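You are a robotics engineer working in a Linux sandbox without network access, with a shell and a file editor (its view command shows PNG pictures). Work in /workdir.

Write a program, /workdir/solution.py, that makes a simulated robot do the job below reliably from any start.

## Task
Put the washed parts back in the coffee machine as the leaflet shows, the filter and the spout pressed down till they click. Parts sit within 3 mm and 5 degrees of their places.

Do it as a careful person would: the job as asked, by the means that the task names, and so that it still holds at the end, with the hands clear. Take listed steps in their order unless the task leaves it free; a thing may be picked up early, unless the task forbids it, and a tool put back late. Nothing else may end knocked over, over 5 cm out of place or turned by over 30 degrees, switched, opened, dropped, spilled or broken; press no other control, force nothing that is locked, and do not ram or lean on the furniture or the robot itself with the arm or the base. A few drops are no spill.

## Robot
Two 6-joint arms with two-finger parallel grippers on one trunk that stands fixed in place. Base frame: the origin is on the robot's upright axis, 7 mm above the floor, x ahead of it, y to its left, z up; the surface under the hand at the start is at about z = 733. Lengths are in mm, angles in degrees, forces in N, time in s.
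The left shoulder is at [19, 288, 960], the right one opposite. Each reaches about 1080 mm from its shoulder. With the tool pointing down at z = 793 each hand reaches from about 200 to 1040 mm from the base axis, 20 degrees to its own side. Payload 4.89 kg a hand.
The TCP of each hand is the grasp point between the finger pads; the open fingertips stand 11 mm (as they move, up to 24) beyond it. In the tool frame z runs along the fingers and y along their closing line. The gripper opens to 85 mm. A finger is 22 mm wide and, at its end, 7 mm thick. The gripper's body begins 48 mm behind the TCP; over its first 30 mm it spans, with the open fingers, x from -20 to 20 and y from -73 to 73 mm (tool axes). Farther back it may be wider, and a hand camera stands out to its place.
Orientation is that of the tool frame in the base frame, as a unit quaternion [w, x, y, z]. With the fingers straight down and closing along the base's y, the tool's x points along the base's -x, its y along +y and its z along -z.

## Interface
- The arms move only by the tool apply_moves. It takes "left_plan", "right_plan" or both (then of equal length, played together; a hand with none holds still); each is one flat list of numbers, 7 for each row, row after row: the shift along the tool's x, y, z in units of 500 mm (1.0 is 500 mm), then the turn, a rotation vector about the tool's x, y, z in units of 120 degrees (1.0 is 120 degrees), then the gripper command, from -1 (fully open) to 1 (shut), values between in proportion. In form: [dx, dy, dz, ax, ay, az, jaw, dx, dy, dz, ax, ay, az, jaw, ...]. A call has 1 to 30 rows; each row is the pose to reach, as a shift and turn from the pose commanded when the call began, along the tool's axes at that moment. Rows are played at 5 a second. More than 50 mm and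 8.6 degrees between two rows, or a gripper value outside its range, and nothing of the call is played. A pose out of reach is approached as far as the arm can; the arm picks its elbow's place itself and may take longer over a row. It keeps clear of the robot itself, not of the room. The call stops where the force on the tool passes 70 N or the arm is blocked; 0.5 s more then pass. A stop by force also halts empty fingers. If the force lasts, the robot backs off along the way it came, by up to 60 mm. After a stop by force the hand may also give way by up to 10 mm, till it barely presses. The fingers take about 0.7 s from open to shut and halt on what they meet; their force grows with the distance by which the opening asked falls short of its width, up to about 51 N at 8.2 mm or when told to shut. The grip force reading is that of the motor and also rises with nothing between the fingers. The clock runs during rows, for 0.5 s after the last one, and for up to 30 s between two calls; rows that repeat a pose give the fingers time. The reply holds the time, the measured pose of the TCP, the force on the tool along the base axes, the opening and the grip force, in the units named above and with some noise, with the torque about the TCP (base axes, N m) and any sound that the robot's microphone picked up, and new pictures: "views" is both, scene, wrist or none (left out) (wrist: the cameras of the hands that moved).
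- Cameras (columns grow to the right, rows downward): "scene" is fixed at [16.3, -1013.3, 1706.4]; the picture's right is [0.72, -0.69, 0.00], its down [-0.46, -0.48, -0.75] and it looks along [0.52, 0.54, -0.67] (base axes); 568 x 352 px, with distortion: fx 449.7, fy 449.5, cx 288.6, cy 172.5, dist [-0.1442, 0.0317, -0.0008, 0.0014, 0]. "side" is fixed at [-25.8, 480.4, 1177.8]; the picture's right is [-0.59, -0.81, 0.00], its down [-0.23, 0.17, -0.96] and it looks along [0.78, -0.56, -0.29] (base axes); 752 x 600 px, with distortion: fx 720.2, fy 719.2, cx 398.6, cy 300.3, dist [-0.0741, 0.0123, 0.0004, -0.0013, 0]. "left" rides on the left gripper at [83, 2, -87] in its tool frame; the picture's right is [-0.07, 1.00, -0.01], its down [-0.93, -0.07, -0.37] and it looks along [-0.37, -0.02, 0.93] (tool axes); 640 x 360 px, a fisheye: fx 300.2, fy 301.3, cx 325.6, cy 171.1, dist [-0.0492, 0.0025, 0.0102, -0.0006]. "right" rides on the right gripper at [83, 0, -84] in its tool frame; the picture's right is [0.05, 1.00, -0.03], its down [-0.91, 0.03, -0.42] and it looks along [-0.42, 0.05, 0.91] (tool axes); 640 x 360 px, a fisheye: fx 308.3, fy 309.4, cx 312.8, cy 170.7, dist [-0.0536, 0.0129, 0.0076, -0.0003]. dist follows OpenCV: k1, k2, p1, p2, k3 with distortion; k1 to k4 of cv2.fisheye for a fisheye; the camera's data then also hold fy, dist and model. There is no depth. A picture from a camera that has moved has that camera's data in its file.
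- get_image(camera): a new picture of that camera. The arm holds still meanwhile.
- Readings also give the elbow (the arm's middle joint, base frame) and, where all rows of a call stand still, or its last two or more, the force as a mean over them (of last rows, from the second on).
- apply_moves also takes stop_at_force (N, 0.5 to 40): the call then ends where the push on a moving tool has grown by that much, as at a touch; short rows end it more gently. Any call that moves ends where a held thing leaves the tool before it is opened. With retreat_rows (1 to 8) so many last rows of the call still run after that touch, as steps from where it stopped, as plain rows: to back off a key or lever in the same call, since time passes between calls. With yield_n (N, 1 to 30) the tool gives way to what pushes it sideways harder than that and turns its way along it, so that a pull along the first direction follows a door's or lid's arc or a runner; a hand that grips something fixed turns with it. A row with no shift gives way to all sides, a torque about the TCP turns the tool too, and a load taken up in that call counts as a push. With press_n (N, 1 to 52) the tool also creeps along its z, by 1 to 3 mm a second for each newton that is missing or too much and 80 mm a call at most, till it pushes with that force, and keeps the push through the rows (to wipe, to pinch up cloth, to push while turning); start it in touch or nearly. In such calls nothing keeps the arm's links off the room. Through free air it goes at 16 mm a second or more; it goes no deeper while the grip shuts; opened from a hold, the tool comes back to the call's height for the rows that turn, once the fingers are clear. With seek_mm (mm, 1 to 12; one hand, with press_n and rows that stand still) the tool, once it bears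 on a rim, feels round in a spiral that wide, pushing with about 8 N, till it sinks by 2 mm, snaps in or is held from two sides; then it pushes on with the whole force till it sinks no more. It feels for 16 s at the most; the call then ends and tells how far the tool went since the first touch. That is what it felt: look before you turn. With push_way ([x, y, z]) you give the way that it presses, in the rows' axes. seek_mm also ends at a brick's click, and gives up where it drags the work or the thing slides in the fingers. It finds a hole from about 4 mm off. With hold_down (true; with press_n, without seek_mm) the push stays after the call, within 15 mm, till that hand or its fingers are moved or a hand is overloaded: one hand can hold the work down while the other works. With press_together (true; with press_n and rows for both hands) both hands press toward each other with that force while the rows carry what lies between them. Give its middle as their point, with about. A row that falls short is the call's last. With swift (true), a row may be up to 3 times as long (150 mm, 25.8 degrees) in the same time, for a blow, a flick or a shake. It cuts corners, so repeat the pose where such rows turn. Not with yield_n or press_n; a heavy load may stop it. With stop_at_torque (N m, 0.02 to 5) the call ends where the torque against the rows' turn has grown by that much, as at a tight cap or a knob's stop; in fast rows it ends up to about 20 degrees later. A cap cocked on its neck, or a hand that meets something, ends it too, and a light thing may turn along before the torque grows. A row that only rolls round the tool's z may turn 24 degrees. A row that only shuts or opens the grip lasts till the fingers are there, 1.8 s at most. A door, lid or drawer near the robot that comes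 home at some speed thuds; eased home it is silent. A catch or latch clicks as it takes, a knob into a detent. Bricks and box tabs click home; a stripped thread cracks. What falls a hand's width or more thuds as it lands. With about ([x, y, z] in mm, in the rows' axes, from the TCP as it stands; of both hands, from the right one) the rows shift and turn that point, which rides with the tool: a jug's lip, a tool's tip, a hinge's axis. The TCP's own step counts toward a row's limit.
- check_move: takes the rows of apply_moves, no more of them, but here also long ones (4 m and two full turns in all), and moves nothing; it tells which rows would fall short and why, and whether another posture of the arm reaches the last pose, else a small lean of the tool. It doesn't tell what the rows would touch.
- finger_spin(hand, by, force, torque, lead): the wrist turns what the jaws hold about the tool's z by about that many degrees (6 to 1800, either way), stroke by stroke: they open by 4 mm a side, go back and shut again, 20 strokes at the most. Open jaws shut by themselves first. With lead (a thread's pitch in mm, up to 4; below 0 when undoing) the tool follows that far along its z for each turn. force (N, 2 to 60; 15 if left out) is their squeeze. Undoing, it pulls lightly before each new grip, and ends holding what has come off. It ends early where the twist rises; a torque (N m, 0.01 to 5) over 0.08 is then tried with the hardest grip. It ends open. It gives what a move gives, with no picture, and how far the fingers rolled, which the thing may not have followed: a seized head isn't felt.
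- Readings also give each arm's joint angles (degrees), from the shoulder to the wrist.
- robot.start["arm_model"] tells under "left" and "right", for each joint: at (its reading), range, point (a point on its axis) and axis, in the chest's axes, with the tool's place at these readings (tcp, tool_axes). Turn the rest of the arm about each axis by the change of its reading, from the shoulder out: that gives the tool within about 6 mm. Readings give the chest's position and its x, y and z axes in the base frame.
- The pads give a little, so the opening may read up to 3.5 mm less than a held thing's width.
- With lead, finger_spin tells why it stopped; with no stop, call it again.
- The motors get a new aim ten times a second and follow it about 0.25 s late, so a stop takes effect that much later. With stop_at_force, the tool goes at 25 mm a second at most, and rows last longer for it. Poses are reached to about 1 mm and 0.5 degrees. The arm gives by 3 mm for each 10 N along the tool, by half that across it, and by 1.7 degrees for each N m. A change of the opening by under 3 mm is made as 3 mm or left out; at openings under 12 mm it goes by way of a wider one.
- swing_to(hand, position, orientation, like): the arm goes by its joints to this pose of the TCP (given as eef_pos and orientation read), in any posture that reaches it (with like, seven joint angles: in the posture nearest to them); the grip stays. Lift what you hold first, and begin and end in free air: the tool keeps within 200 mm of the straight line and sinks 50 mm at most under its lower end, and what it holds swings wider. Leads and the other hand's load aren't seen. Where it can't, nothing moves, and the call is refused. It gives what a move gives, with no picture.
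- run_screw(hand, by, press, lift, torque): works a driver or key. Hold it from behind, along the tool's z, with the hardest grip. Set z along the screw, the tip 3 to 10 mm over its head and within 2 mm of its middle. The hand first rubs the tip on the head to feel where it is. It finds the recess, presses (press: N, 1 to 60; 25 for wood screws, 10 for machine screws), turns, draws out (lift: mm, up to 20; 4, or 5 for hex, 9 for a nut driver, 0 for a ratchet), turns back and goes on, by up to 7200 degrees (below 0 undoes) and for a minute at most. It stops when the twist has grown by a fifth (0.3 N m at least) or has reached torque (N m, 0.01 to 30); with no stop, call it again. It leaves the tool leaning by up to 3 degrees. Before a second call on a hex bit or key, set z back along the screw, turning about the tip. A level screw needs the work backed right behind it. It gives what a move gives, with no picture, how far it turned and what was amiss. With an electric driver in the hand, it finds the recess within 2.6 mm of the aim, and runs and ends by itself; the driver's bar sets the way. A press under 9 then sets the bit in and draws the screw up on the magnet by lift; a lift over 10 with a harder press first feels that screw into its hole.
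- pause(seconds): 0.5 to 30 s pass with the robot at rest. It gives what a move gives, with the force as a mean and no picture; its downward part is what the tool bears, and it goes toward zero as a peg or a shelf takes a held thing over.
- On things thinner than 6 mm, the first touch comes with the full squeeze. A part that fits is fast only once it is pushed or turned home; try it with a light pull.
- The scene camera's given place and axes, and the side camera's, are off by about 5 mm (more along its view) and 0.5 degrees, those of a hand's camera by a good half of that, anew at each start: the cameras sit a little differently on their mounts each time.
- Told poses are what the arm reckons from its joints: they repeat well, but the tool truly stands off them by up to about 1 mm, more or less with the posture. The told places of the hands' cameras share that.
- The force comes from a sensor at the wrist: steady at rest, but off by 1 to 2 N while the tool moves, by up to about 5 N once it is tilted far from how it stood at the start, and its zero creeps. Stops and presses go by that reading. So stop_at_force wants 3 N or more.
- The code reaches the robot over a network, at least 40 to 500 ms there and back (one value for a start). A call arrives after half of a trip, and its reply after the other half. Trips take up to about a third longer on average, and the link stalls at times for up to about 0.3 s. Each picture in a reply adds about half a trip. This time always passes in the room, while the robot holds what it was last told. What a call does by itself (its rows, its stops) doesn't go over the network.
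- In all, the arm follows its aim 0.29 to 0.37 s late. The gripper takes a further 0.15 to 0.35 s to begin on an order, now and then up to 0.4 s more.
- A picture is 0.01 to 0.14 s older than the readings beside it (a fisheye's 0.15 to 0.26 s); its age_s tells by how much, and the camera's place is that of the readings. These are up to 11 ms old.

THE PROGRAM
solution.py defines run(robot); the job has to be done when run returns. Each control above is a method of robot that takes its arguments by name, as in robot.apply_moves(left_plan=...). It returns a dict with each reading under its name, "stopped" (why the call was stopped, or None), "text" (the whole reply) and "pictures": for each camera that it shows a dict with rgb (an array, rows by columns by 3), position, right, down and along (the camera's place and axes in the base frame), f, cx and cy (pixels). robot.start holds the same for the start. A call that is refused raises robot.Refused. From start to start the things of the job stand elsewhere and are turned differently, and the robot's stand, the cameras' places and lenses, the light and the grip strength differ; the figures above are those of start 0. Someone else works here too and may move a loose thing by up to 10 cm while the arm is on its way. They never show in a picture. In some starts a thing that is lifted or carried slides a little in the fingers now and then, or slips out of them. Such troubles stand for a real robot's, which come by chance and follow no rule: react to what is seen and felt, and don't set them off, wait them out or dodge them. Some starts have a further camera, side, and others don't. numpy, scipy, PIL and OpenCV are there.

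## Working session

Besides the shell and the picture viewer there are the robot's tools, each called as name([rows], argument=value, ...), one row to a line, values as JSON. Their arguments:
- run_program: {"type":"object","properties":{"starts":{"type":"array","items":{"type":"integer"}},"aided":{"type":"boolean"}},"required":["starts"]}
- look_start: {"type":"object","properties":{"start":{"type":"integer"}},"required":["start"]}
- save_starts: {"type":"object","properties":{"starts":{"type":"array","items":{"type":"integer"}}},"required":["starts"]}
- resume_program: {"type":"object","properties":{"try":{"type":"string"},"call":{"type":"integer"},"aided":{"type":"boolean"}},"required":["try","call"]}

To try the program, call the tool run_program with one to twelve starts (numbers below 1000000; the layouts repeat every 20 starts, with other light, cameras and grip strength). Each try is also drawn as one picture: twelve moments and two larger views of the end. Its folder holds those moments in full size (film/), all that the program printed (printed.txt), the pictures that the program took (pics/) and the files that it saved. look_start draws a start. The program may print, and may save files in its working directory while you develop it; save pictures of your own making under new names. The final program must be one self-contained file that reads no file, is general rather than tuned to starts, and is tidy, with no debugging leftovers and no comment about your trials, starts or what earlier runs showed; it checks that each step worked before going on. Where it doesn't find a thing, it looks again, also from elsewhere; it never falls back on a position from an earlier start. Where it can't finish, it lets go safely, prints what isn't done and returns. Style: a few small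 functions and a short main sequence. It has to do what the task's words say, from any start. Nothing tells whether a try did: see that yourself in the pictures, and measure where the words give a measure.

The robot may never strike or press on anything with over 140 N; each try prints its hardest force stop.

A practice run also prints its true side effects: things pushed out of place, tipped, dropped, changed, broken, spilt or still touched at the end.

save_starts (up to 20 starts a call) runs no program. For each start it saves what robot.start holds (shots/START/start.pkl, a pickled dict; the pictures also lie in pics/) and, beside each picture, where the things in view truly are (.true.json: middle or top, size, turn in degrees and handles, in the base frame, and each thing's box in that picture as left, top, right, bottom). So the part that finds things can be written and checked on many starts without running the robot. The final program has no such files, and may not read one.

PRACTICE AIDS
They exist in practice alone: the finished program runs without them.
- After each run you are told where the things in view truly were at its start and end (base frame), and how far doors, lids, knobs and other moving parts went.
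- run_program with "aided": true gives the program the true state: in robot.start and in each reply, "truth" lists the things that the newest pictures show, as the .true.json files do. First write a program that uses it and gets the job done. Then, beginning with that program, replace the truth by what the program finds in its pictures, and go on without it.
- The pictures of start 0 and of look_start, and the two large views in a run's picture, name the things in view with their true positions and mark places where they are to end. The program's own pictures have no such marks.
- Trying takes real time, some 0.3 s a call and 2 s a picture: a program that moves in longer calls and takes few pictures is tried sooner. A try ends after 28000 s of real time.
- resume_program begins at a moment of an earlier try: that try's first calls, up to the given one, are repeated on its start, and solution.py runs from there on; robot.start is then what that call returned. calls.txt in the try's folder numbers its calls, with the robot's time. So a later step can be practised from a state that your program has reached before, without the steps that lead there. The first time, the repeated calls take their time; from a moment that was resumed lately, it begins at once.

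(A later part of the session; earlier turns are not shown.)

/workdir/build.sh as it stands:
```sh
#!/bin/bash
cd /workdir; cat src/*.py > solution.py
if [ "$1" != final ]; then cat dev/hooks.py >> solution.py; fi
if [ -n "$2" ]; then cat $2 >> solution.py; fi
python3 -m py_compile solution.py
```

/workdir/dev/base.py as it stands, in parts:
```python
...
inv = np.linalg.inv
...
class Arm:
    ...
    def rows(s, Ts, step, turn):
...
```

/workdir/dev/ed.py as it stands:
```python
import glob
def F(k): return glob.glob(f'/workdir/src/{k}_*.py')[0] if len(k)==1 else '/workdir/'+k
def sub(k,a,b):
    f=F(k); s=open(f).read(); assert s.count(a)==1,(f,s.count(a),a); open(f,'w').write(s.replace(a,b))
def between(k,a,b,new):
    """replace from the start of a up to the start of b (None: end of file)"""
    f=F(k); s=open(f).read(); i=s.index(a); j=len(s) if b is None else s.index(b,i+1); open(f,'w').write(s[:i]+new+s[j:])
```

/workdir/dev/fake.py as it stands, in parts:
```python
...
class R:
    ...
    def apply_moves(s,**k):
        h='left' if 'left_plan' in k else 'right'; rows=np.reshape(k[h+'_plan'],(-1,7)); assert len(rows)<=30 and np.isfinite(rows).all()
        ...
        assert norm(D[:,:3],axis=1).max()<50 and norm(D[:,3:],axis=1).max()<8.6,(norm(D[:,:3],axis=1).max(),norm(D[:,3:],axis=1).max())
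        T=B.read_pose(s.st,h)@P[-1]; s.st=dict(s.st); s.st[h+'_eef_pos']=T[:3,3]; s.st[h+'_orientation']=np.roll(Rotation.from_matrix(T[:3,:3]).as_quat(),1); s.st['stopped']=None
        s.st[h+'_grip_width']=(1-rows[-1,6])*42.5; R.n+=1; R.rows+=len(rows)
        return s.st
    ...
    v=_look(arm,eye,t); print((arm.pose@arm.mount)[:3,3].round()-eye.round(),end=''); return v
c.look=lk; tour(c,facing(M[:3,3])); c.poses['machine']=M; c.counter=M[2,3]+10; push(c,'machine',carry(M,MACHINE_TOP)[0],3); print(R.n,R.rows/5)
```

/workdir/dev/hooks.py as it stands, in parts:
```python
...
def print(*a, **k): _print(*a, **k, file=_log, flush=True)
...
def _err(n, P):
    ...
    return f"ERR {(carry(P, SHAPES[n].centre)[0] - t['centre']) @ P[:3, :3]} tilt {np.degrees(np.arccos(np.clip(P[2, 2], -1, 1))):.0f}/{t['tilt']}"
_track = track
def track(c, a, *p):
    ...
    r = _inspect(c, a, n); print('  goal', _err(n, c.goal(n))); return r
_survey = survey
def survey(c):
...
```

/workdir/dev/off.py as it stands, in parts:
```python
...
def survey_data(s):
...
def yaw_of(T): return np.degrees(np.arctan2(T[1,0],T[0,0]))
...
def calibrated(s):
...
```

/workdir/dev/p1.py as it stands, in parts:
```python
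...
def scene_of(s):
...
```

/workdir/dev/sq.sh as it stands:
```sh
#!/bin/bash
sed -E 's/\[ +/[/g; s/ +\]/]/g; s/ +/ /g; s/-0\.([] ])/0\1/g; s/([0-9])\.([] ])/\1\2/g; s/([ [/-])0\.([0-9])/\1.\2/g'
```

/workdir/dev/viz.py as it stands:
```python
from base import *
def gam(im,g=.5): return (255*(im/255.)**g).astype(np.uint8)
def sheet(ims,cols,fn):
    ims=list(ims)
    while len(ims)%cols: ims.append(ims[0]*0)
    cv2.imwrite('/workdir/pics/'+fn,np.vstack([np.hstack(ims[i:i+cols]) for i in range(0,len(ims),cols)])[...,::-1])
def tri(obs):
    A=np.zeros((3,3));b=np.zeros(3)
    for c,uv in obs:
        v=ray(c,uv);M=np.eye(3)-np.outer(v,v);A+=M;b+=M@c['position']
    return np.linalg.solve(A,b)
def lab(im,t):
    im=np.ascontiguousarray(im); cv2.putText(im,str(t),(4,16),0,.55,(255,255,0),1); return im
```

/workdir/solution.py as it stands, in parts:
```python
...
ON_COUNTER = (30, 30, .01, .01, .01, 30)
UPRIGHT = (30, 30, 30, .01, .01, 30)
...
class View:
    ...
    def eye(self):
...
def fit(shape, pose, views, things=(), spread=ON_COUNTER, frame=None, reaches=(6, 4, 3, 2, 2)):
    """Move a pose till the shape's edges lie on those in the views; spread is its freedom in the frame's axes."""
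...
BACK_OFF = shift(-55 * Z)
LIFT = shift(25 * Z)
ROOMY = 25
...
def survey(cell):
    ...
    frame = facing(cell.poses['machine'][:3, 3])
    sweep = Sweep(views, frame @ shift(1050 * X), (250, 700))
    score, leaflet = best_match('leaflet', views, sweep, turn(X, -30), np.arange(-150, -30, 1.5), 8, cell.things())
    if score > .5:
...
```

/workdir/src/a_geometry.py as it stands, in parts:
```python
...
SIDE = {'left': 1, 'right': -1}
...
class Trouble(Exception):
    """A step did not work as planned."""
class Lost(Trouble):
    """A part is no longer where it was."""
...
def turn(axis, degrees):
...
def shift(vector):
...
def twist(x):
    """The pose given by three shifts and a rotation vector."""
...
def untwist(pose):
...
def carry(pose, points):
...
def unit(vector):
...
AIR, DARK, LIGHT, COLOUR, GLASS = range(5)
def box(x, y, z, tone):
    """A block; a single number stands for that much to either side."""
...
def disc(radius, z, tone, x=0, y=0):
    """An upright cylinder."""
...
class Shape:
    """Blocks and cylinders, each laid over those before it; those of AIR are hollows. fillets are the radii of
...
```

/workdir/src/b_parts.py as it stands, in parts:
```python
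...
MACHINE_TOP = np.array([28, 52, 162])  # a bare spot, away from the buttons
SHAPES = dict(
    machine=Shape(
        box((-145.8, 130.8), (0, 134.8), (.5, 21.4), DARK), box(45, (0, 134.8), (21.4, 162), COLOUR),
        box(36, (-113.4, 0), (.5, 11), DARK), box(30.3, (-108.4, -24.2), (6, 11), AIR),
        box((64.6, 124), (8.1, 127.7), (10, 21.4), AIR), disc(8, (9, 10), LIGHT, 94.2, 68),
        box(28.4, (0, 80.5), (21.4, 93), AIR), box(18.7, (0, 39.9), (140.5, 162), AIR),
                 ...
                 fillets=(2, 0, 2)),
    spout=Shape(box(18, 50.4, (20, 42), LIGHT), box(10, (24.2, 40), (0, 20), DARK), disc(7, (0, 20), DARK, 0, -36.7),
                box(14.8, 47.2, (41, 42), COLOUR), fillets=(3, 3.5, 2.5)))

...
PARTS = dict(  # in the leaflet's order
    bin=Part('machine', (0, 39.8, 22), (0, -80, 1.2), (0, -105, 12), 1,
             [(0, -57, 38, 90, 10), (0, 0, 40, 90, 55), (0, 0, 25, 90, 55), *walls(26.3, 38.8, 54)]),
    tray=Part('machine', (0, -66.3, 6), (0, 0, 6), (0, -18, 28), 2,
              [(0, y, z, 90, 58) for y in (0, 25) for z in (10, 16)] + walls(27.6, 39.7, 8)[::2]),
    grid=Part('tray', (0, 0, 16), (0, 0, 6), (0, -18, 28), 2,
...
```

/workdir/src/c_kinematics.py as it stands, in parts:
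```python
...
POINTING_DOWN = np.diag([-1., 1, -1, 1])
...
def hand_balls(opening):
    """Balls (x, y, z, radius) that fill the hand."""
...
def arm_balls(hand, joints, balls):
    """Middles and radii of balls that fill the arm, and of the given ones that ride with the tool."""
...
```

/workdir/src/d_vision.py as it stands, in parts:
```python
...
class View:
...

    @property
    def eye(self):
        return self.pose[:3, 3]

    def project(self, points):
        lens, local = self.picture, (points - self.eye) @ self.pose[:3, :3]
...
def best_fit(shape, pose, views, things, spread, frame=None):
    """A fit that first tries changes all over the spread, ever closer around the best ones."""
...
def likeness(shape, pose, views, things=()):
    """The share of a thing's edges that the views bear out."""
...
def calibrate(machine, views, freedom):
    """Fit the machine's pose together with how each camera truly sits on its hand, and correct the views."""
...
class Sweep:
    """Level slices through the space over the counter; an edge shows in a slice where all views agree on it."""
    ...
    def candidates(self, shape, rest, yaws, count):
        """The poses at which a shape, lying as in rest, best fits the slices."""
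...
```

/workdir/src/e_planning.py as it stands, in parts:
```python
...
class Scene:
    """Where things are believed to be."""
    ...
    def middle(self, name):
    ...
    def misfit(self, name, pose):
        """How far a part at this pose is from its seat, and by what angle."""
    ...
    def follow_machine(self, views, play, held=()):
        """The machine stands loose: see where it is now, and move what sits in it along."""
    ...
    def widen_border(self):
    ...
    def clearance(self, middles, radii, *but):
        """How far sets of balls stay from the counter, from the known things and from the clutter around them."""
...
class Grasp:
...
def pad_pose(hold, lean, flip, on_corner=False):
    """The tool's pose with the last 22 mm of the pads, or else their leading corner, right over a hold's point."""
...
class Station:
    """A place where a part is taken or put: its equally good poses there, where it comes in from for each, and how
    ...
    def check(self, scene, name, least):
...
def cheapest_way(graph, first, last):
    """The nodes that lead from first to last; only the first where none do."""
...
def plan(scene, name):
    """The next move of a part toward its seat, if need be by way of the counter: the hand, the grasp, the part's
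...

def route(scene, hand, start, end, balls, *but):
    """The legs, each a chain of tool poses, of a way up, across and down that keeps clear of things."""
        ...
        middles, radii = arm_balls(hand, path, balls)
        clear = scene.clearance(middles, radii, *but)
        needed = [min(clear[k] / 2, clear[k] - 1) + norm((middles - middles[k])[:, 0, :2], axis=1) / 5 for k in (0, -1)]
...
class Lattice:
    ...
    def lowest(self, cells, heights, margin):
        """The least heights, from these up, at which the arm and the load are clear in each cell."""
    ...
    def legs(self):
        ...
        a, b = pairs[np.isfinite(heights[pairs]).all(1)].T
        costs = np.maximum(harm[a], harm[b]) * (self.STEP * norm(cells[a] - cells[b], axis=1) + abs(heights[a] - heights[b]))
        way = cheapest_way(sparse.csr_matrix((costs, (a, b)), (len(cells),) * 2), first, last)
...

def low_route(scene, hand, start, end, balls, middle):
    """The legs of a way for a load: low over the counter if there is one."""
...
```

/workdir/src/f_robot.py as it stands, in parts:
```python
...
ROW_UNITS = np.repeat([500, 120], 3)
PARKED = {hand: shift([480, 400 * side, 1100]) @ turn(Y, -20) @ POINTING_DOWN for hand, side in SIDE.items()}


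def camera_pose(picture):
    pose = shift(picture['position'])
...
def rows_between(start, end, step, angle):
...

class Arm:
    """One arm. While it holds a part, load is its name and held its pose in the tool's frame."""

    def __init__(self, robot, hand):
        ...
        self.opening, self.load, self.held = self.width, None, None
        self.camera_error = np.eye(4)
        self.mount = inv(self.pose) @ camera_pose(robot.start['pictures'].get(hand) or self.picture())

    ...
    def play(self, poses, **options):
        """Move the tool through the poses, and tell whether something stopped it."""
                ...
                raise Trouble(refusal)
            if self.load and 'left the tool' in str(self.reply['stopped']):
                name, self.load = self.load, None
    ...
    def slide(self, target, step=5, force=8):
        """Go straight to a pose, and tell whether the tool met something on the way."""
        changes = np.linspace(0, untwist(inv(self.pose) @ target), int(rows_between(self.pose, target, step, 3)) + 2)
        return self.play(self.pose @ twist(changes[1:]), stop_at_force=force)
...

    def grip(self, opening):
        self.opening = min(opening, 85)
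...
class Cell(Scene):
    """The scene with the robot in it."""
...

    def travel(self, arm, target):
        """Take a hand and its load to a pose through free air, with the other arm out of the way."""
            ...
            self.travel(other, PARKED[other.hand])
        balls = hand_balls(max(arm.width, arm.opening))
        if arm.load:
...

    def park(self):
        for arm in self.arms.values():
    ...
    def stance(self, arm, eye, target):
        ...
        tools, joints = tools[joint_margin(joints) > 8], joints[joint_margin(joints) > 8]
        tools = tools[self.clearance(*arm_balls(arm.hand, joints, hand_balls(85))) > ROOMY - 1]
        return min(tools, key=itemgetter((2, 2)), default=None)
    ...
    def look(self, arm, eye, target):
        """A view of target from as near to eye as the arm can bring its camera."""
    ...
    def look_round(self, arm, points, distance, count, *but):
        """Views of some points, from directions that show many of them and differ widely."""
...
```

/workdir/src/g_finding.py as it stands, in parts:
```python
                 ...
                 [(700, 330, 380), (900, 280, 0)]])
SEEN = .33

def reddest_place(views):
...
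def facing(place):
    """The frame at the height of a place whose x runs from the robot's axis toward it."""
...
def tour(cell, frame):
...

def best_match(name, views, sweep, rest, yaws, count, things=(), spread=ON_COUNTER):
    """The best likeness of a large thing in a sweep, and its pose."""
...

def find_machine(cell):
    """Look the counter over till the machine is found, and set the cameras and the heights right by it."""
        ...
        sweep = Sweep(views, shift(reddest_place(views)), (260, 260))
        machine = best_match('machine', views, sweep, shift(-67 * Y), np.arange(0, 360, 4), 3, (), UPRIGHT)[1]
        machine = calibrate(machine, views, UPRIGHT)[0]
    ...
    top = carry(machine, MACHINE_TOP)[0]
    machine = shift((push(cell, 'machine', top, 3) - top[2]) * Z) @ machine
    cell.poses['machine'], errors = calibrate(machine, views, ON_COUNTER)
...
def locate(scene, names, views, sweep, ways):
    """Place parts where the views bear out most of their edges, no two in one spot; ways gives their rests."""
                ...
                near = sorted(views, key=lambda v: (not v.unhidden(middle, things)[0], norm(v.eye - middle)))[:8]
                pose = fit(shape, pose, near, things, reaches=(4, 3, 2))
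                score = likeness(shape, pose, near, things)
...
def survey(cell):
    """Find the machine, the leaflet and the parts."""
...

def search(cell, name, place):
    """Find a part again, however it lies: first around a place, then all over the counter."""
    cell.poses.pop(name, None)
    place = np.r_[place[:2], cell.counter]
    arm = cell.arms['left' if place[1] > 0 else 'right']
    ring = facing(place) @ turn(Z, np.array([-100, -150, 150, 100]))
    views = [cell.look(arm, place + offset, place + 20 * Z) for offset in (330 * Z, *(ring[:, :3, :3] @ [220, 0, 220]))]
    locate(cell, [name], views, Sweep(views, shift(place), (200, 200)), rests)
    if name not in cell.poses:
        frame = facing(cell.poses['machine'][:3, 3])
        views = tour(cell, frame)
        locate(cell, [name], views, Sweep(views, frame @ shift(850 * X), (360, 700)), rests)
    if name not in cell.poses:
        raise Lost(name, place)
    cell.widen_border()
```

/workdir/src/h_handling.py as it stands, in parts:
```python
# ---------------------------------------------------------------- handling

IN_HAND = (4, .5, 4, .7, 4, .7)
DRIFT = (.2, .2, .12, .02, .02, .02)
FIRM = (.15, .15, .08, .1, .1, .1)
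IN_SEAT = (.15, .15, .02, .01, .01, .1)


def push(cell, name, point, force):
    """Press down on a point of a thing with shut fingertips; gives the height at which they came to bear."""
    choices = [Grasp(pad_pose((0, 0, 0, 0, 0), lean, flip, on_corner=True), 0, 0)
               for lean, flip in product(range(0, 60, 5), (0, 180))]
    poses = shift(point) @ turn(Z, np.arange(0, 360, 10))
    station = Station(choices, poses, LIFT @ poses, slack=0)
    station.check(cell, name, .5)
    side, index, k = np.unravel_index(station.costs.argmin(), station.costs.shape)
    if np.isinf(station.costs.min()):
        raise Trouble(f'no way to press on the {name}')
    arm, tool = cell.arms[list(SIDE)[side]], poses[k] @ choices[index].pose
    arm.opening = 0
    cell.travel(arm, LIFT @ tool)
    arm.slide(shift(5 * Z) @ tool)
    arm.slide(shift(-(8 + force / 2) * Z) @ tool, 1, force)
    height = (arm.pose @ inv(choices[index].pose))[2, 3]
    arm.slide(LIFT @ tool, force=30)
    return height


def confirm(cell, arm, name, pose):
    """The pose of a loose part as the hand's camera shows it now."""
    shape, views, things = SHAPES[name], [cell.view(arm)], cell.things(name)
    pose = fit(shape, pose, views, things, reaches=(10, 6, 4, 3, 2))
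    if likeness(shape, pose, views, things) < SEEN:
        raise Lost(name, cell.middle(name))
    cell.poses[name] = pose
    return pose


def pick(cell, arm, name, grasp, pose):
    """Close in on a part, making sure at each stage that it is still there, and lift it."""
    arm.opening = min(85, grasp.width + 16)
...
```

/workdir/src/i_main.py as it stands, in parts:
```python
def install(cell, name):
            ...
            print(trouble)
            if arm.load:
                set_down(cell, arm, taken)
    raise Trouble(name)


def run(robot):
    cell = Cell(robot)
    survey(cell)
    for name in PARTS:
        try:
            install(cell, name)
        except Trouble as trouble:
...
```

```bash
cd /workdir/dev && python3 - <<'E'
from ed import *
between('e','        costs = np.maximum(harm[a], harm[b])','def low_route','''        lengths = self.STEP * norm(cells[a] - cells[b], axis=1) + abs(heights[a] - heights[b])
        for _ in range(60):
            graph = sparse.csr_matrix(((harm[a] + harm[b]) * lengths, (a, b)), (len(cells),) * 2)
            way = np.array(cheapest_way(graph, first, last))
            steps = np.linspace(cells[way[:-1]], cells[way[1:]], 4, axis=1)
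            planned = np.maximum(heights[way[:-1]], heights[way[1:]])
            levels = self.lowest(steps.reshape(-1, 3), planned.repeat(4), 4).reshape(-1, 4).max(1)
            snags = np.flatnonzero(levels > planned + 25)
            if not len(snags):
                runs = [self.tools(np.vstack(steps[list(run)]), level) for level, run in groupby(range(len(steps)), levels.item)]
                return [leg for run in runs for leg in (run[:1], run)]
            harm[way[[*snags, *snags + 1]]] *= 10


''')
between('f','PARKED = ','def camera_pose','''PARKED = {hand: shift([330, 600 * side, 1130]) @ turn(Z, -25 * side) @ turn(Y, -25) @ POINTING_DOWN
          for hand, side in SIDE.items()}


''')
sub('f','''class Arm:
    """One arm. While it holds a part, load is its name and held its pose in the tool's frame."""
''','''def rows_along(poses, step, angle, ease=1):
    """Poses along a chain, at most step and angle apart, that gather and lose speed over so many rows."""
    marks = np.cumsum([0, *(rows_between(a, b, step, angle) + 1e-6 for a, b in zip(poses, poses[1:]))])
    speeds = np.convolve(np.ones(int(marks[-1]) + 1), np.ones(min(int(marks[-1]) + 1, ease)))
    places = np.interp(speeds.cumsum() / speeds.sum(), marks / marks[-1], range(len(poses))) - 1e-9
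    return [poses[k] @ twist((place - k) * untwist(inv(poses[k]) @ poses[k + 1])) for place, k in zip(places, places.astype(int))]


class Arm:
    """One arm. While it holds a part, load is its name and held its pose in the tool's frame."""
''')
sub('f','''        self.camera_error = np.eye(4)
''','''        self.camera_error, self.clicks = np.eye(4), 0
''')
sub('f','''            if self.load and 'left the tool' ''','''            self.clicks += any(f'heard: {sound}' in self.reply['text'] for sound in ('snap', 'click'))
            if self.load and 'left the tool' ''')
between('f','        changes = np.linspace(0, untwist(inv(self.pose) @ target)','    def grip(','''        return self.play(rows_along([self.pose, target], step, 3), stop_at_force=force)

    def follow(self, legs):
        """Go along the legs of a way, slower with a load."""
        poses = [self.pose]
        for leg in legs:
            poses += rows_along([poses[-1], *leg], 20 if self.load else 46, 7.5, 3)
        if self.play(poses[1:]) or norm((self.pose - poses[-1])[:3, 3]) > 8:
            raise Trouble(f'the {self.hand} arm was held up')

    def press(self, way, force, **options):
        return self.play([self.pose] * 4, press_n=force, push_way=(way @ self.pose[:3, :3]).tolist(), **options)

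''')
between('f','        balls = hand_balls(max(arm.width, arm.opening))','    def park(','''        if arm.load:
            shape = SHAPES[arm.load]
            balls = np.vstack([hand_balls(arm.width), np.pad(carry(arm.held, shape.points[::3]), ((0, 0), (0, 1)))])
            arm.follow(low_route(self, arm.hand, arm.pose, target, balls, carry(arm.held, shape.centre)[0]))
        else:
            arm.follow(route(self, arm.hand, arm.pose, target, np.vstack([hand_balls(arm.width), hand_balls(arm.opening)])))

    def nearest_arm(self, place):
        return min(self.arms.values(), key=lambda arm: norm(arm.pose[:3, 3] - place))

''')
sub('f','''        tools = tools[self.clearance(*arm_balls(arm.hand, joints, hand_balls(85))) > ROOMY - 1]''','''        balls = np.vstack([hand_balls(85), hand_balls(arm.opening)])
        tools = tools[self.clearance(*arm_balls(arm.hand, joints, balls)) > ROOMY - 1]''')
sub('e','def route(scene, hand, start, end, balls, *but):','def route(scene, hand, start, end, balls):')
sub('e','clear = scene.clearance(middles, radii, *but)','clear = scene.clearance(middles, radii)')
sub('g',"push(cell, 'machine', top, 3)","touch(cell, 'machine', top)")
between('g','def search(',None,'''def search(cell, name, place):
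    """Find a part again, however it lies, and any that it has knocked: first around a place, then all over."""
    cell.poses.pop(name, None)
    place = np.r_[place[:2], cell.counter]
    arm = cell.arms['left' if place[1] > 0 else 'right']
    ring = facing(place) @ turn(Z, np.array([-100, -150, 150, 100]))
    views = [cell.look(arm, place + offset, place + 20 * Z) for offset in (330 * Z, *(ring[:, :3, :3] @ [220, 0, 220]))]
    locate(cell, [name], views, Sweep(views, shift(place), (200, 200)), rests)
    if name not in cell.poses:
        frame = facing(cell.poses['machine'][:3, 3])
        views = tour(cell, frame)
        locate(cell, [name], views, Sweep(views, frame @ shift(850 * X), (360, 700)), rests)
    if name not in cell.poses:
        raise Lost(name, place)
    cell.widen_border()


''')
open(F('h'),'w').write('''# ---------------------------------------------------------------- handling

AT_REST = (2.5, 2.5, .7, .3, .3, 3)
SLIPPED = (.6, .6, 3, 1, 1, .7)
IN_SEAT = (.5, .5, .01, .01, .01, .5)
ASKEW = (2.5, 2.5, 3, 6, 6, 6)


def touch(cell, name, point, forces=()):
    """Set shut fingertips down on a point of a thing and press with each force in turn till it clicks; gives the
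    height at which they came to bear."""
    choices = [Grasp(pad_pose((0, 0, 0, 0, 0), lean, flip, on_corner=True), 0, 0)
               for lean, flip in product(range(0, 60, 5), (0, 180))]
    poses = shift(point) @ turn(Z, np.arange(0, 360, 10))
    station = Station(choices, poses, LIFT @ poses, slack=0)
    station.check(cell, name, .5)
    side, index, k = np.unravel_index(station.costs.argmin(), station.costs.shape)
    if np.isinf(station.costs.min()):
        raise Trouble(f'no way to press on the {name}')
    arm, tool, clicks = cell.arms[list(SIDE)[side]], poses[k] @ choices[index].pose, cell.clicks
    arm.opening = 0
    cell.travel(arm, LIFT @ tool)
    arm.slide(shift(5 * Z) @ tool) or arm.slide(shift(-10 * Z) @ tool, 1, 3)
    height = (arm.pose @ inv(choices[index].pose))[2, 3]
    for force in forces:
        if cell.clicks == clicks:
            arm.press(-Z, force)
    arm.slide(LIFT @ LIFT @ arm.pose, force=30)
    return height


def confirm(cell, name, pose, views):
    """The pose of a loose part as the views show it; the last one has to bear it out."""
    shape, things = SHAPES[name], cell.things(name)
    pose = best_fit(shape, pose, views, things, AT_REST)
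    if likeness(shape, pose, views[-1:], things) < SEEN:
        raise Lost(name, cell.middle(name))
    cell.poses[name] = pose
    return pose


def pick(cell, arm, name, grasp, pose):
    """Close in on a part, making sure at each stage that it is still there, and grip it."""
    arm.opening = min(85, grasp.width + 16)
    cell.travel(arm, pose @ grasp.pose @ BACK_OFF)
    view = cell.view(arm)
    tool = confirm(cell, name, pose, [view]) @ grasp.pose
    try:
        if arm.slide(tool @ shift(-35 * Z)) or arm.slide(tool, force=6):
            raise Lost(name, cell.middle(name))
        tool = confirm(cell, name, pose, [view, cell.view(arm)]) @ grasp.pose
        arm.slide(tool)
        arm.grip(0)
        if abs(arm.width - grasp.width) > min(4, grasp.width - 1):
            raise Lost(name, cell.middle(name))
    except Trouble:
        arm.grip(max(arm.width + 6, grasp.width + 16))
        arm.slide(arm.pose @ BACK_OFF, force=30)
        raise
    arm.load, arm.held = name, twist(untwist(inv(arm.pose) @ tool) * [1, 0, 1, 0, 1, 0]) @ inv(grasp.pose)
    cell.seated.discard(name)
    del cell.poses[name]


def bring(cell, arm, pose):
    """Lift the load and carry it to a pose."""
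    arm.slide(LIFT @ arm.pose, force=20)
    cell.travel(arm, pose @ inv(arm.held))


def release(cell, arm, pose, slack):
    cell.poses[arm.load], arm.load = pose, None
    arm.grip(max(arm.width + slack, 12))
    arm.slide(arm.pose @ BACK_OFF, force=20)


def set_down(cell, arm, pose):
    """Put the load on the counter."""
    bring(cell, arm, LIFT @ pose)
    arm.slide(shift(-6 * Z) @ pose @ inv(arm.held), 1, 3)
    release(cell, arm, pose, 16)


def aim(cell, arm):
    """Take a view, follow the machine in it, and give the load's pose in the fingers, where it may have slid."""
    view, shape, firm = cell.view(arm), SHAPES[arm.load], arm.pose @ arm.held
    cell.follow_machine([view], 1.5, [(shape, firm)])
    slid = best_fit(shape, shift(-4 * Z) @ firm, [view], cell.things(), SLIPPED, shift(arm.pose[:3, 3]))
    gain = likeness(shape, slid, [view], cell.things()) - likeness(shape, firm, [view], cell.things())
    return inv(arm.pose) @ (slid if gain > .03 else firm)


def ease_in(arm, target, out, depth):
    """Move the load from the mouth of its seat to target, feeling for the way if need be; tell whether it went in."""
    def proud():
        return (arm.pose @ arm.held - target)[:3, 3] @ out

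    upright = out @ Z > .5
    arm.slide(shift(-(proud() + 3) * out) @ arm.pose, 2, 7 if upright else 4)
    settled = upright and proud() > 2 and arm.press(-out, 10, seek_mm=4)
    return proud() < (max(depth - 2.5, 8 if settled else 2) if upright else 5)


def seat(cell, arm, pose):
    """Bring the load to its seat by eye, and ease it in by feel."""
    name, part, axes = arm.load, PARTS[arm.load], cell.poses['machine'][:3, :3]
    entry, mouth = np.array([part.entry, part.mouth]) @ axes.T - (pose - cell.goal(name))[:3, 3]
    out, local = axes @ unit(np.array(part.mouth)).round(), inv(cell.poses['machine']) @ pose
    if cell.misfit(name, arm.pose @ arm.held)[0] > 12:
        bring(cell, arm, shift(entry) @ pose)
    for higher in (0, 3, -3):
        withdraw(arm, shift(entry) @ cell.poses['machine'] @ local, out)
        held, target = aim(cell, arm), cell.poses['machine'] @ local
        arm.slide(shift(mouth + 11 * out + higher * Z) @ target @ inv(held), force=5)
        if ease_in(arm, target, out, mouth @ out):
            cell.seated.add(name)
            return release(cell, arm, cell.goal(name), 7)
    withdraw(arm, shift(entry) @ target, out)
    raise Trouble(f'the {name} does not go in')


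def withdraw(arm, pose, out):
    """Draw the load straight out of its seat, and take it to a pose before it."""
    short = (pose - arm.pose @ arm.held)[:3, 3] @ out
    if short > 5:
        arm.slide(shift((short - 5) * out) @ arm.pose, force=20)
        arm.slide(pose @ inv(arm.held))


def sits(cell, name, views):
    """Whether the views show a part in its seat; its pose is set to what they show."""
    cell.follow_machine(views, 4)
    shape, goal, things = SHAPES[name], cell.goal(name), cell.things(name)
    seen = best_fit(shape, goal, views, things, ASKEW)
    if likeness(shape, seen, views, things) < .25:
        raise Lost(name, cell.middle(name))
    well = np.less(cell.misfit(name, seen), (3, 4.5)).all()
    cell.poses[name] = fit(shape, goal, views, things, IN_SEAT, reaches=(3, 2)) if well else seen
    return well


def inspect(cell, name):
    """Whether a part sits in its seat, seen from three sides, and from more where these leave a doubt."""
    arm = cell.nearest_arm(cell.middle(name))
    views = [cell.view(arm)]
    for view in cell.look_round(arm, carry(cell.goal(name), SHAPES[name].points), 170, 4, name):
        views.append(view)
        if len(views) % 2 and sits(cell, name, views):
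            return True
    return False


''')
sub('f','''    def travel(self, arm, target):''','''    @property
    def clicks(self):
        return sum(arm.clicks for arm in self.arms.values())

    def travel(self, arm, target):''')
sub('g','SEEN = .33','SEEN = .3')
open(F('i'),'w').write('''# ---------------------------------------------------------------- the job

def move(cell, name):
    """Take a part one step toward its seat; where that fails, put it back."""
    hand, grasp, taken, put, final = plan(cell, name)
    arm = cell.arms[hand]
    pick(cell, arm, name, grasp, taken)
    try:
        (seat if final else set_down)(cell, arm, put)
    finally:
        if arm.load:
            set_down(cell, arm, taken)


def install(cell, name):
    """Work on a part till it is seen in its seat and, if it has to, is heard to click."""
    place, clicks, button = cell.poses['machine'][:3, 3], cell.clicks, PARTS[name].button
    for _ in range(14):
        try:
            if name not in cell.poses:
                search(cell, name, place)
            if name in cell.seated and inspect(cell, name):
                if button and cell.clicks == clicks:
                    touch(cell, name, carry(cell.poses[name], np.array(button))[0], (20, 35, 50))
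                if not button or cell.clicks > clicks:
                    return
            move(cell, name)
        except Lost as lost:
            print(lost)
            place = lost.place
            cell.poses.pop(name, None)
            cell.seated.discard(name)
        except Trouble as trouble:
            print(trouble)
    raise Trouble(f'the {name} could not be put in')


def run(robot):
    cell = Cell(robot)
    survey(cell)
    for name in PARTS:
        try:
            install(cell, name)
        except Trouble as trouble:
            print('GIVEN UP', trouble)
            break
    cell.park()
''')
E
export OMP_NUM_THREADS=1; (python3 p1.py 5 8 > /tmp/a.txt & python3 p1.py 11 15 18 > /tmp/b.txt; wait); cat /tmp/a.txt /tmp/b.txt; (python3 d5.py 0 1 2 3 4 5 6 7 8 9 > /tmp/a.txt & python3 d5.py 10 11 12 13 14 15 16 17 18 19 > /tmp/b.txt; wait); cat /tmp/a.txt /tmp/b.txt | ./sq.sh; cat d6.py d7.py
```

```text
5 filter:*R13/15>1(18)*R34/20>70(26)R13/0(150) 27
8 holder:*L38/53(16)R22/10(177) 19
293 MB
11 filter:*L34/45(22)*R13/25(150) 25
15 23
18 14
182 MB
0 .78 .8 [593, 579] 20
1 .79 .85 [532, 525] 19
2 .77 .89 [528, 525] 18
3 .76 .24 [622, 607] 18
4 .76 .82 spout [0 0 1 0 0 179] [593, 590] 19
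5 .76 .72 [593, 586] 19
6 .78 .8 [586, 561] 19
7 .77 .84 [590, 554] 19
8 .75 .75 [521, 514] 19
9 .75 .79 spout [-1 1 2 0 0 180] [556, 555] 18
10 .77 .83 spout [-1 -1 1 0 0 179] [598, 574] 19
11 .8 .7 [603, 595] 18
12 .77 .81 [613, 609] 18
13 .76 .85 spout [0 0 2 0 0 180] [571, 556] 18
14 .76 .77 [583, 575] 18
15 .8 .76 [596, 552] 19
16 .77 .8 [604, 584] 18
17 .71 .74 [599, 580] 20
18 .74 .74 [579, 554] 20
19 .75 .86 [560, 549] 18
from off import *
s=8;n='spout'
d,V,M=calibrated(s); tr=true_pose(n,d['truth'][NAMES[n]]); S=SHAPES[n]; th=[(SHAPES['machine'],M)]
ims=[]
for T in (tr,tr@twist(np.array([209,-15,1,0,0,60.]))):
    W=sorted(V,key=lambda v:norm(v.eye-T[:3,3])+1e4*(not v.unhidden(carry(T,S.centre),th)[0]))[:8]; T=fit(S,T,W,th)
    ims+=[lab(draw(v,[(S,T)],230),round(likeness(S,T,[v],th),2)) for v in W]
sheet(ims,8,'a.png')
from off import *
cv2.setNumThreads(1)
def sup(self,shape,pose,things,L,nz):
    points,pixels,normals=self.outline(shape,pose,things)
    if not len(points): return np.zeros((0,3))
    tangents=normals[:,::-1]*[1,-1]; line=pixels[:,None]+np.arange(-L,L+1)[:,None]*tangents[:,None]
    across,along=((sample(self.image,line+way[:,None])-sample(self.image,line-way[:,None]))/2 for way in (normals,tangents))
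    step,clutter=(across.mean(1)**2).sum(1),(along**2).sum(2).mean(1)
    return np.c_[step/(step+2*clutter+nz*self.noise),normals]
def scores(S,T,W,th):
    out=[]
    for L,nz in ((2,.5),(2,.1),(3,.1)):
        R=[sup(v,S,T,th,L,nz) for v in W]; N=sum(map(len,R))+10; D=turn(Z,np.arange(0,180,15))[:,:2,0]
        worst=sum(len(r)*((r[:,0]@(r[:,1:]@D.T)**4)/(((r[:,1:]@D.T)**4).sum(0)+1e-9)).min() for r in R)
        out+=[sum(r[:,0].sum() for r in R)/N,worst/N]
    return out
res=[]
for s in map(int,sys.argv[2:]):
    d,V,M=calibrated(s); sc=Scene(); sc.poses={n:true_pose(n,d['truth'][NAMES[n]]) for n in PARTS}; sc.poses['machine']=M
    L=d['truth']['coffee machine leaflet']; sc.poses['leaflet']=shift(L['centre'])@turn(Z,L['yaw'])@turn(X,-30)@shift([0,-15,-160])
    sw=Sweep(V,facing(M[:3,3])@shift(830*X),(340,660)); th=sc.things(*PARTS)
    for n in PARTS:
        S=SHAPES[n]; rest=as_washed(n)[-1]
        for T in sw.candidates(S,rest,np.arange(0,360/(PARTS[n].symmetry or 60) if n!='filter' else 360,6),12):
            W=sorted(V,key=lambda v:norm(v.eye-T[:3,3])+1e4*(not v.unhidden(carry(T,S.centre),th)[0]))[:8]
            T=fit(S,T,W,th,reaches=(4,3,2)); e=norm((carry(T,S.centre)[0]-sc.middle(n))[:2])
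            kind='true' if e<3.5 else 'over' if (sc.gaps(carry(T,S.points),0,sc.things())<3).mean()>.05 else 'false'
            if kind!='over': res.append((s,n,kind,scores(S,T,W,th)))
pickle.dump(res,open('/tmp/r'+sys.argv[1],'wb'))
```

```bash
cd /workdir/dev && python3 - <<'E'
from ed import *
between('g','def best_match(','def find_machine','''def best_match(name, views, sweep, rest, yaws, count, things=(), rise=.01):
    """The best likeness of a large thing in a sweep, and its pose."""
    shape = SHAPES[name]
    poses = [best_fit(shape, pose, views, things, (12, 12, rise, .01, .01, 3)) for pose in sweep.candidates(shape, rest, yaws, count)]
    return max(((likeness(shape, pose, views, things), pose) for pose in poses), key=itemgetter(0))


''')
sub('g','np.arange(0, 360, 4), 3, (), UPRIGHT)[1]','np.arange(0, 360, 4), 3, rise=8)[1]')
sub('g','pose = fit(shape, pose, near, things, reaches=(4, 3, 2))','pose = fit(shape, pose, near, things, reaches=(4, 3, 2))')
sub('b','''    spout=Shape(box(18, 50.4, (20, 42), LIGHT), box(10, (24.2, 40), (0, 20), DARK), disc(7, (0, 20), DARK, 0, -36.7),
                box(14.8, 47.2, (41, 42), COLOUR), fillets=(3, 3.5, 2.5)))''','''    spout=Shape(box(18, 50.4, (20, 42), LIGHT), box(14.8, 47.2, (41, 42), COLOUR), *SPOUT_FEET, fillets=(3, 3.5, 2.5)))''')
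sub('b','SHAPES = dict(','''SPOUT_FEET = box(10, (24.2, 40), (0, 20), DARK), disc(7, (0, 20), DARK, 0, -36.7)  # its plug and its nozzle
SHAPES = dict(''')
between('g','def search(','def search(','') if 0 else None
open(F('g'),'a').write('''def tell_ends(cell):
    """The spout's ends differ only underneath: look at its feet to see which way round it lies."""
    feet, pose, others = Shape(*SPOUT_FEET), cell.poses['spout'], cell.things('spout')
    arm = cell.arms['left' if pose[1, 3] > 0 else 'right']
    views = list(cell.look_round(arm, carry(pose, feet.points), 170, 3))
    pose = confirm(cell, 'spout', pose, views)
    ways = [best_fit(SHAPES['spout'], pose @ turn(Z, yaw), views, others, AT_REST) for yaw in (0, 180)]
    print('  ends', np.array([100 * likeness(feet, way, views, [(SHAPES['spout'], way), *others]) for way in ways]))
    cell.poses['spout'] = max(ways, key=lambda way: likeness(feet, way, views, [(SHAPES['spout'], way), *others]))


''')
sub('i','''    hand, grasp, taken, put, final = plan(cell, name)''','''    if name == 'spout' and name not in cell.seated:
        tell_ends(cell)
    hand, grasp, taken, put, final = plan(cell, name)''')
between('dev/hooks.py','_track = track','_survey = survey','''_aim = aim
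def aim(c, a):
    M = c.poses['machine']; h = _aim(c, a); _st['aim'] = f' #{_st["n"]} slid {(a.pose @ h - a.pose @ a.held)[2, 3]:.1f} M {untwist(inv(M) @ c.poses["machine"])[:2]} ' + _err(a.load, a.pose @ h); return h
_ease_in = ease_in
def ease_in(a, target, out, depth):
    n = _st['n']; r = _ease_in(a, target, out, depth); print(_st['aim'], 'in' if r else 'FAIL', 'SEEK' * ('first touch' in a.reply['text']), untwist(inv(target) @ a.pose @ a.held)[:3]); return r
_sits = sits
def sits(c, n, V):
    r = _sits(c, n, V); S = SHAPES[n]; P = best_fit(S, c.goal(n), V, c.things(n), ASKEW)
    print(' sits' if r else ' ASKEW', np.array(c.misfit(n, P)), '%.2f' % likeness(S, P, V, c.things(n)), _err(n, c.goal(n))); return r
''')
E
cat > d8.py <<'E'
from off import *
cv2.setNumThreads(1)
for s in map(int,sys.argv[1:]):
    d,V=survey_data(s); M0,err0=pickle.load(open(f'/workdir/dev/cal_{s}.pkl','rb')); t0=time.time()
    sweep=Sweep(V,shift(reddest_place(V)),(260,260))
    M=best_match('machine',V,sweep,shift(-67*Y),np.arange(0,360,4),3,rise=8)[1]; M=calibrate(M,V,UPRIGHT)[0]; dz=M[2,3]-M0[2,3]
    M,err=calibrate(shift(-dz*Z)@M,V,ON_COUNTER); F=facing(M[:3,3])
    score,L=best_match('leaflet',V,Sweep(V,F@shift(1050*X),(250,700)),turn(X,-30),np.arange(-150,-30,1.5),8,[(SHAPES['machine'],M)])
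    print(s,'%.1f'%dz,untwist(inv(M0)@M)[[0,1,5]].round(1),'%.2f %.2f'%(likeness(SHAPES['machine'],M,V),score),end='; ',flush=True)
E
export OMP_NUM_THREADS=1; (python3 d8.py 0 1 2 3 4 5 6 7 8 9 > /tmp/a.txt & python3 d8.py 10 11 12 13 14 15 16 17 18 19 > /tmp/b.txt; wait); cat /tmp/a.txt /tmp/b.txt | ./sq.sh
```

```text
0 -.8 [-.1 -.2 0] .79 .77; 1 -.8 [-.1 -.1 0] .79 .79; 2 -.9 [0 0 0] .77 .87; 3 -.9 [0 -.1 0] .76 .22; 4 -.8 [-.1 -.1 0] .76 .76; 5 -.9 [.1 .2 0] .76 .73; 6 -.9 [-.1 -.2 0] .79 .75; 7 -.9 [-.1 -.1 0] .78 .83; 8 -.8 [-.1 -.1 0] .76 .75; 9 -.7 [0 0 0] .75 .74; 10 -.8 [-.1 -.1 0] .77 .78; 11 -.9 [-.2 0 0] .81 .70; 12 -.9 [0 -.1 0] .77 .80; 13 -.9 [-.1 -.1 0] .76 .81; 14 -.8 [0 0 .1] .76 .76; 15 -.9 [-.1 -.2 0] .80 .73; 16 -.8 [-.1 -.1 0] .78 .73; 17 -.8 [.1 -.1 0] .72 .69; 18 -.8 [-.2 -.2 0] .74 .66; 19 -.9 [.1 -.1 0] .76 .81; 
```

```bash
cd /workdir/dev && export OMP_NUM_THREADS=1; python3 - <<'E' | ./sq.sh
from p1 import *
R=[]
for s in range(20):
    sc=scene_of(s); F=facing(sc.poses['machine'][:3,3]); L=inv(F)@sc.poses['leaflet']; R.append([*L[:2,3],yaw_of(L)])
print(np.min(R,0),np.max(R,0),R[3])
d,V,M=calibrated(3); sc=scene_of(3); F=facing(M[:3,3]); th=[(SHAPES['machine'],M)]
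for T in Sweep(V,F@shift(1050*X),(250,700)).candidates(SHAPES['leaflet'],turn(X,-30),np.arange(-150,-30,1.5),8): print((inv(F)@T)[:2,3].round(),round(yaw_of(inv(F)@T)),end=';')
T=best_fit(SHAPES['leaflet'],sc.poses['leaflet'],V,th,(12,12,3,.01,.01,3)); print((inv(F)@T)[:3,3],likeness(SHAPES['leaflet'],T,V,th))
E
```

```text
[1005.81 -309.34 -101.7] [1127.01 -135.77 -77.21] [np.float64(1127.0128169875732), np.float64(-233.3738498208406), np.float64(-86.61218903668312)]
[857 -55] -81;[853 -37] -81;[860 -75] -81;[850 -20] -81;[862 -90] -81;[847 -3] -81;[865 -110] -81;[845 15] -81;[1124.34 -232.11 4.34] .9309454250829153
```

```bash
cd /workdir/dev && python3 - <<'E'
from ed import *
sub('g','Sweep(views, frame @ shift(1050 * X), (250, 700))',"Sweep(views, frame @ shift((norm(cell.middle('machine')[:2]) + 280) * X), (160, 600))")
sub('dev/d8.py','Sweep(V,F@shift(1050*X),(250,700))','Sweep(V,F@shift((norm(M[:2,3])+280)*X),(160,600))')
sub('dev/d8.py',"print(s,'%.1f'%dz,untwist(inv(M0)@M)[[0,1,5]].round(1),'%.2f %.2f'%(likeness(SHAPES['machine'],M,V),score)","print(s,round((inv(F)@L)[0,3]-norm(M[:2,3])),'%.2f'%score")
E
export OMP_NUM_THREADS=1; (python3 d8.py 0 1 2 3 4 5 6 7 8 9 > /tmp/a.txt & python3 d8.py 10 11 12 13 14 15 16 17 18 19 > /tmp/b.txt; wait); cat /tmp/a.txt /tmp/b.txt | ./sq.sh; echo; sed -i "s/s.st\['stopped'\]=None/s.st['stopped']=None; s.st['text']=''/; s/push(c,'machine',carry(M,MACHINE_TOP)\[0\],3)/touch(c,'machine',carry(M,MACHINE_TOP)[0])/" fake.py; python3 fake.py 6 | ./sq.sh; python3 fake.py 1 | ./sq.sh; cd ..; ./build.sh; python3 -m pyflakes solution.py 2>/dev/null | head
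```

```text
0 211 .77; 1 231 .79; 2 208 .78; 3 284 .69; 4 205 .76; 5 235 .73; 6 236 .75; 7 217 .83; 8 238 .75; 9 190 .75; 10 219 .77; 11 182 .71; 12 197 .78; 13 223 .80; 14 236 .76; 15 257 .73; 16 218 .73; 17 222 .67; 18 221 .66; 19 219 .81; 
[0 0 0][0 0 0][0 0 0][0 0 0][-73 69 0][-63 40 0][0 0 0][0 0 0][0 0 0][0 0 0][0 0 0][0 0 0][0 0 0][0 0 0]36 72.6
[0 0 0][0 0 0][0 0 0][0 0 0][0 0 0][0 0 0][0 0 0][0 0 0][0 0 0][0 0 0][0 0 0][0 0 0][0 0 0][0 0 0]35 67.6
```

```bash
cd /workdir && free -m | head -2
```

```text
               total        used        free      shared  buff/cache   available
Mem:            3984         355        3183          13         673        3629
```

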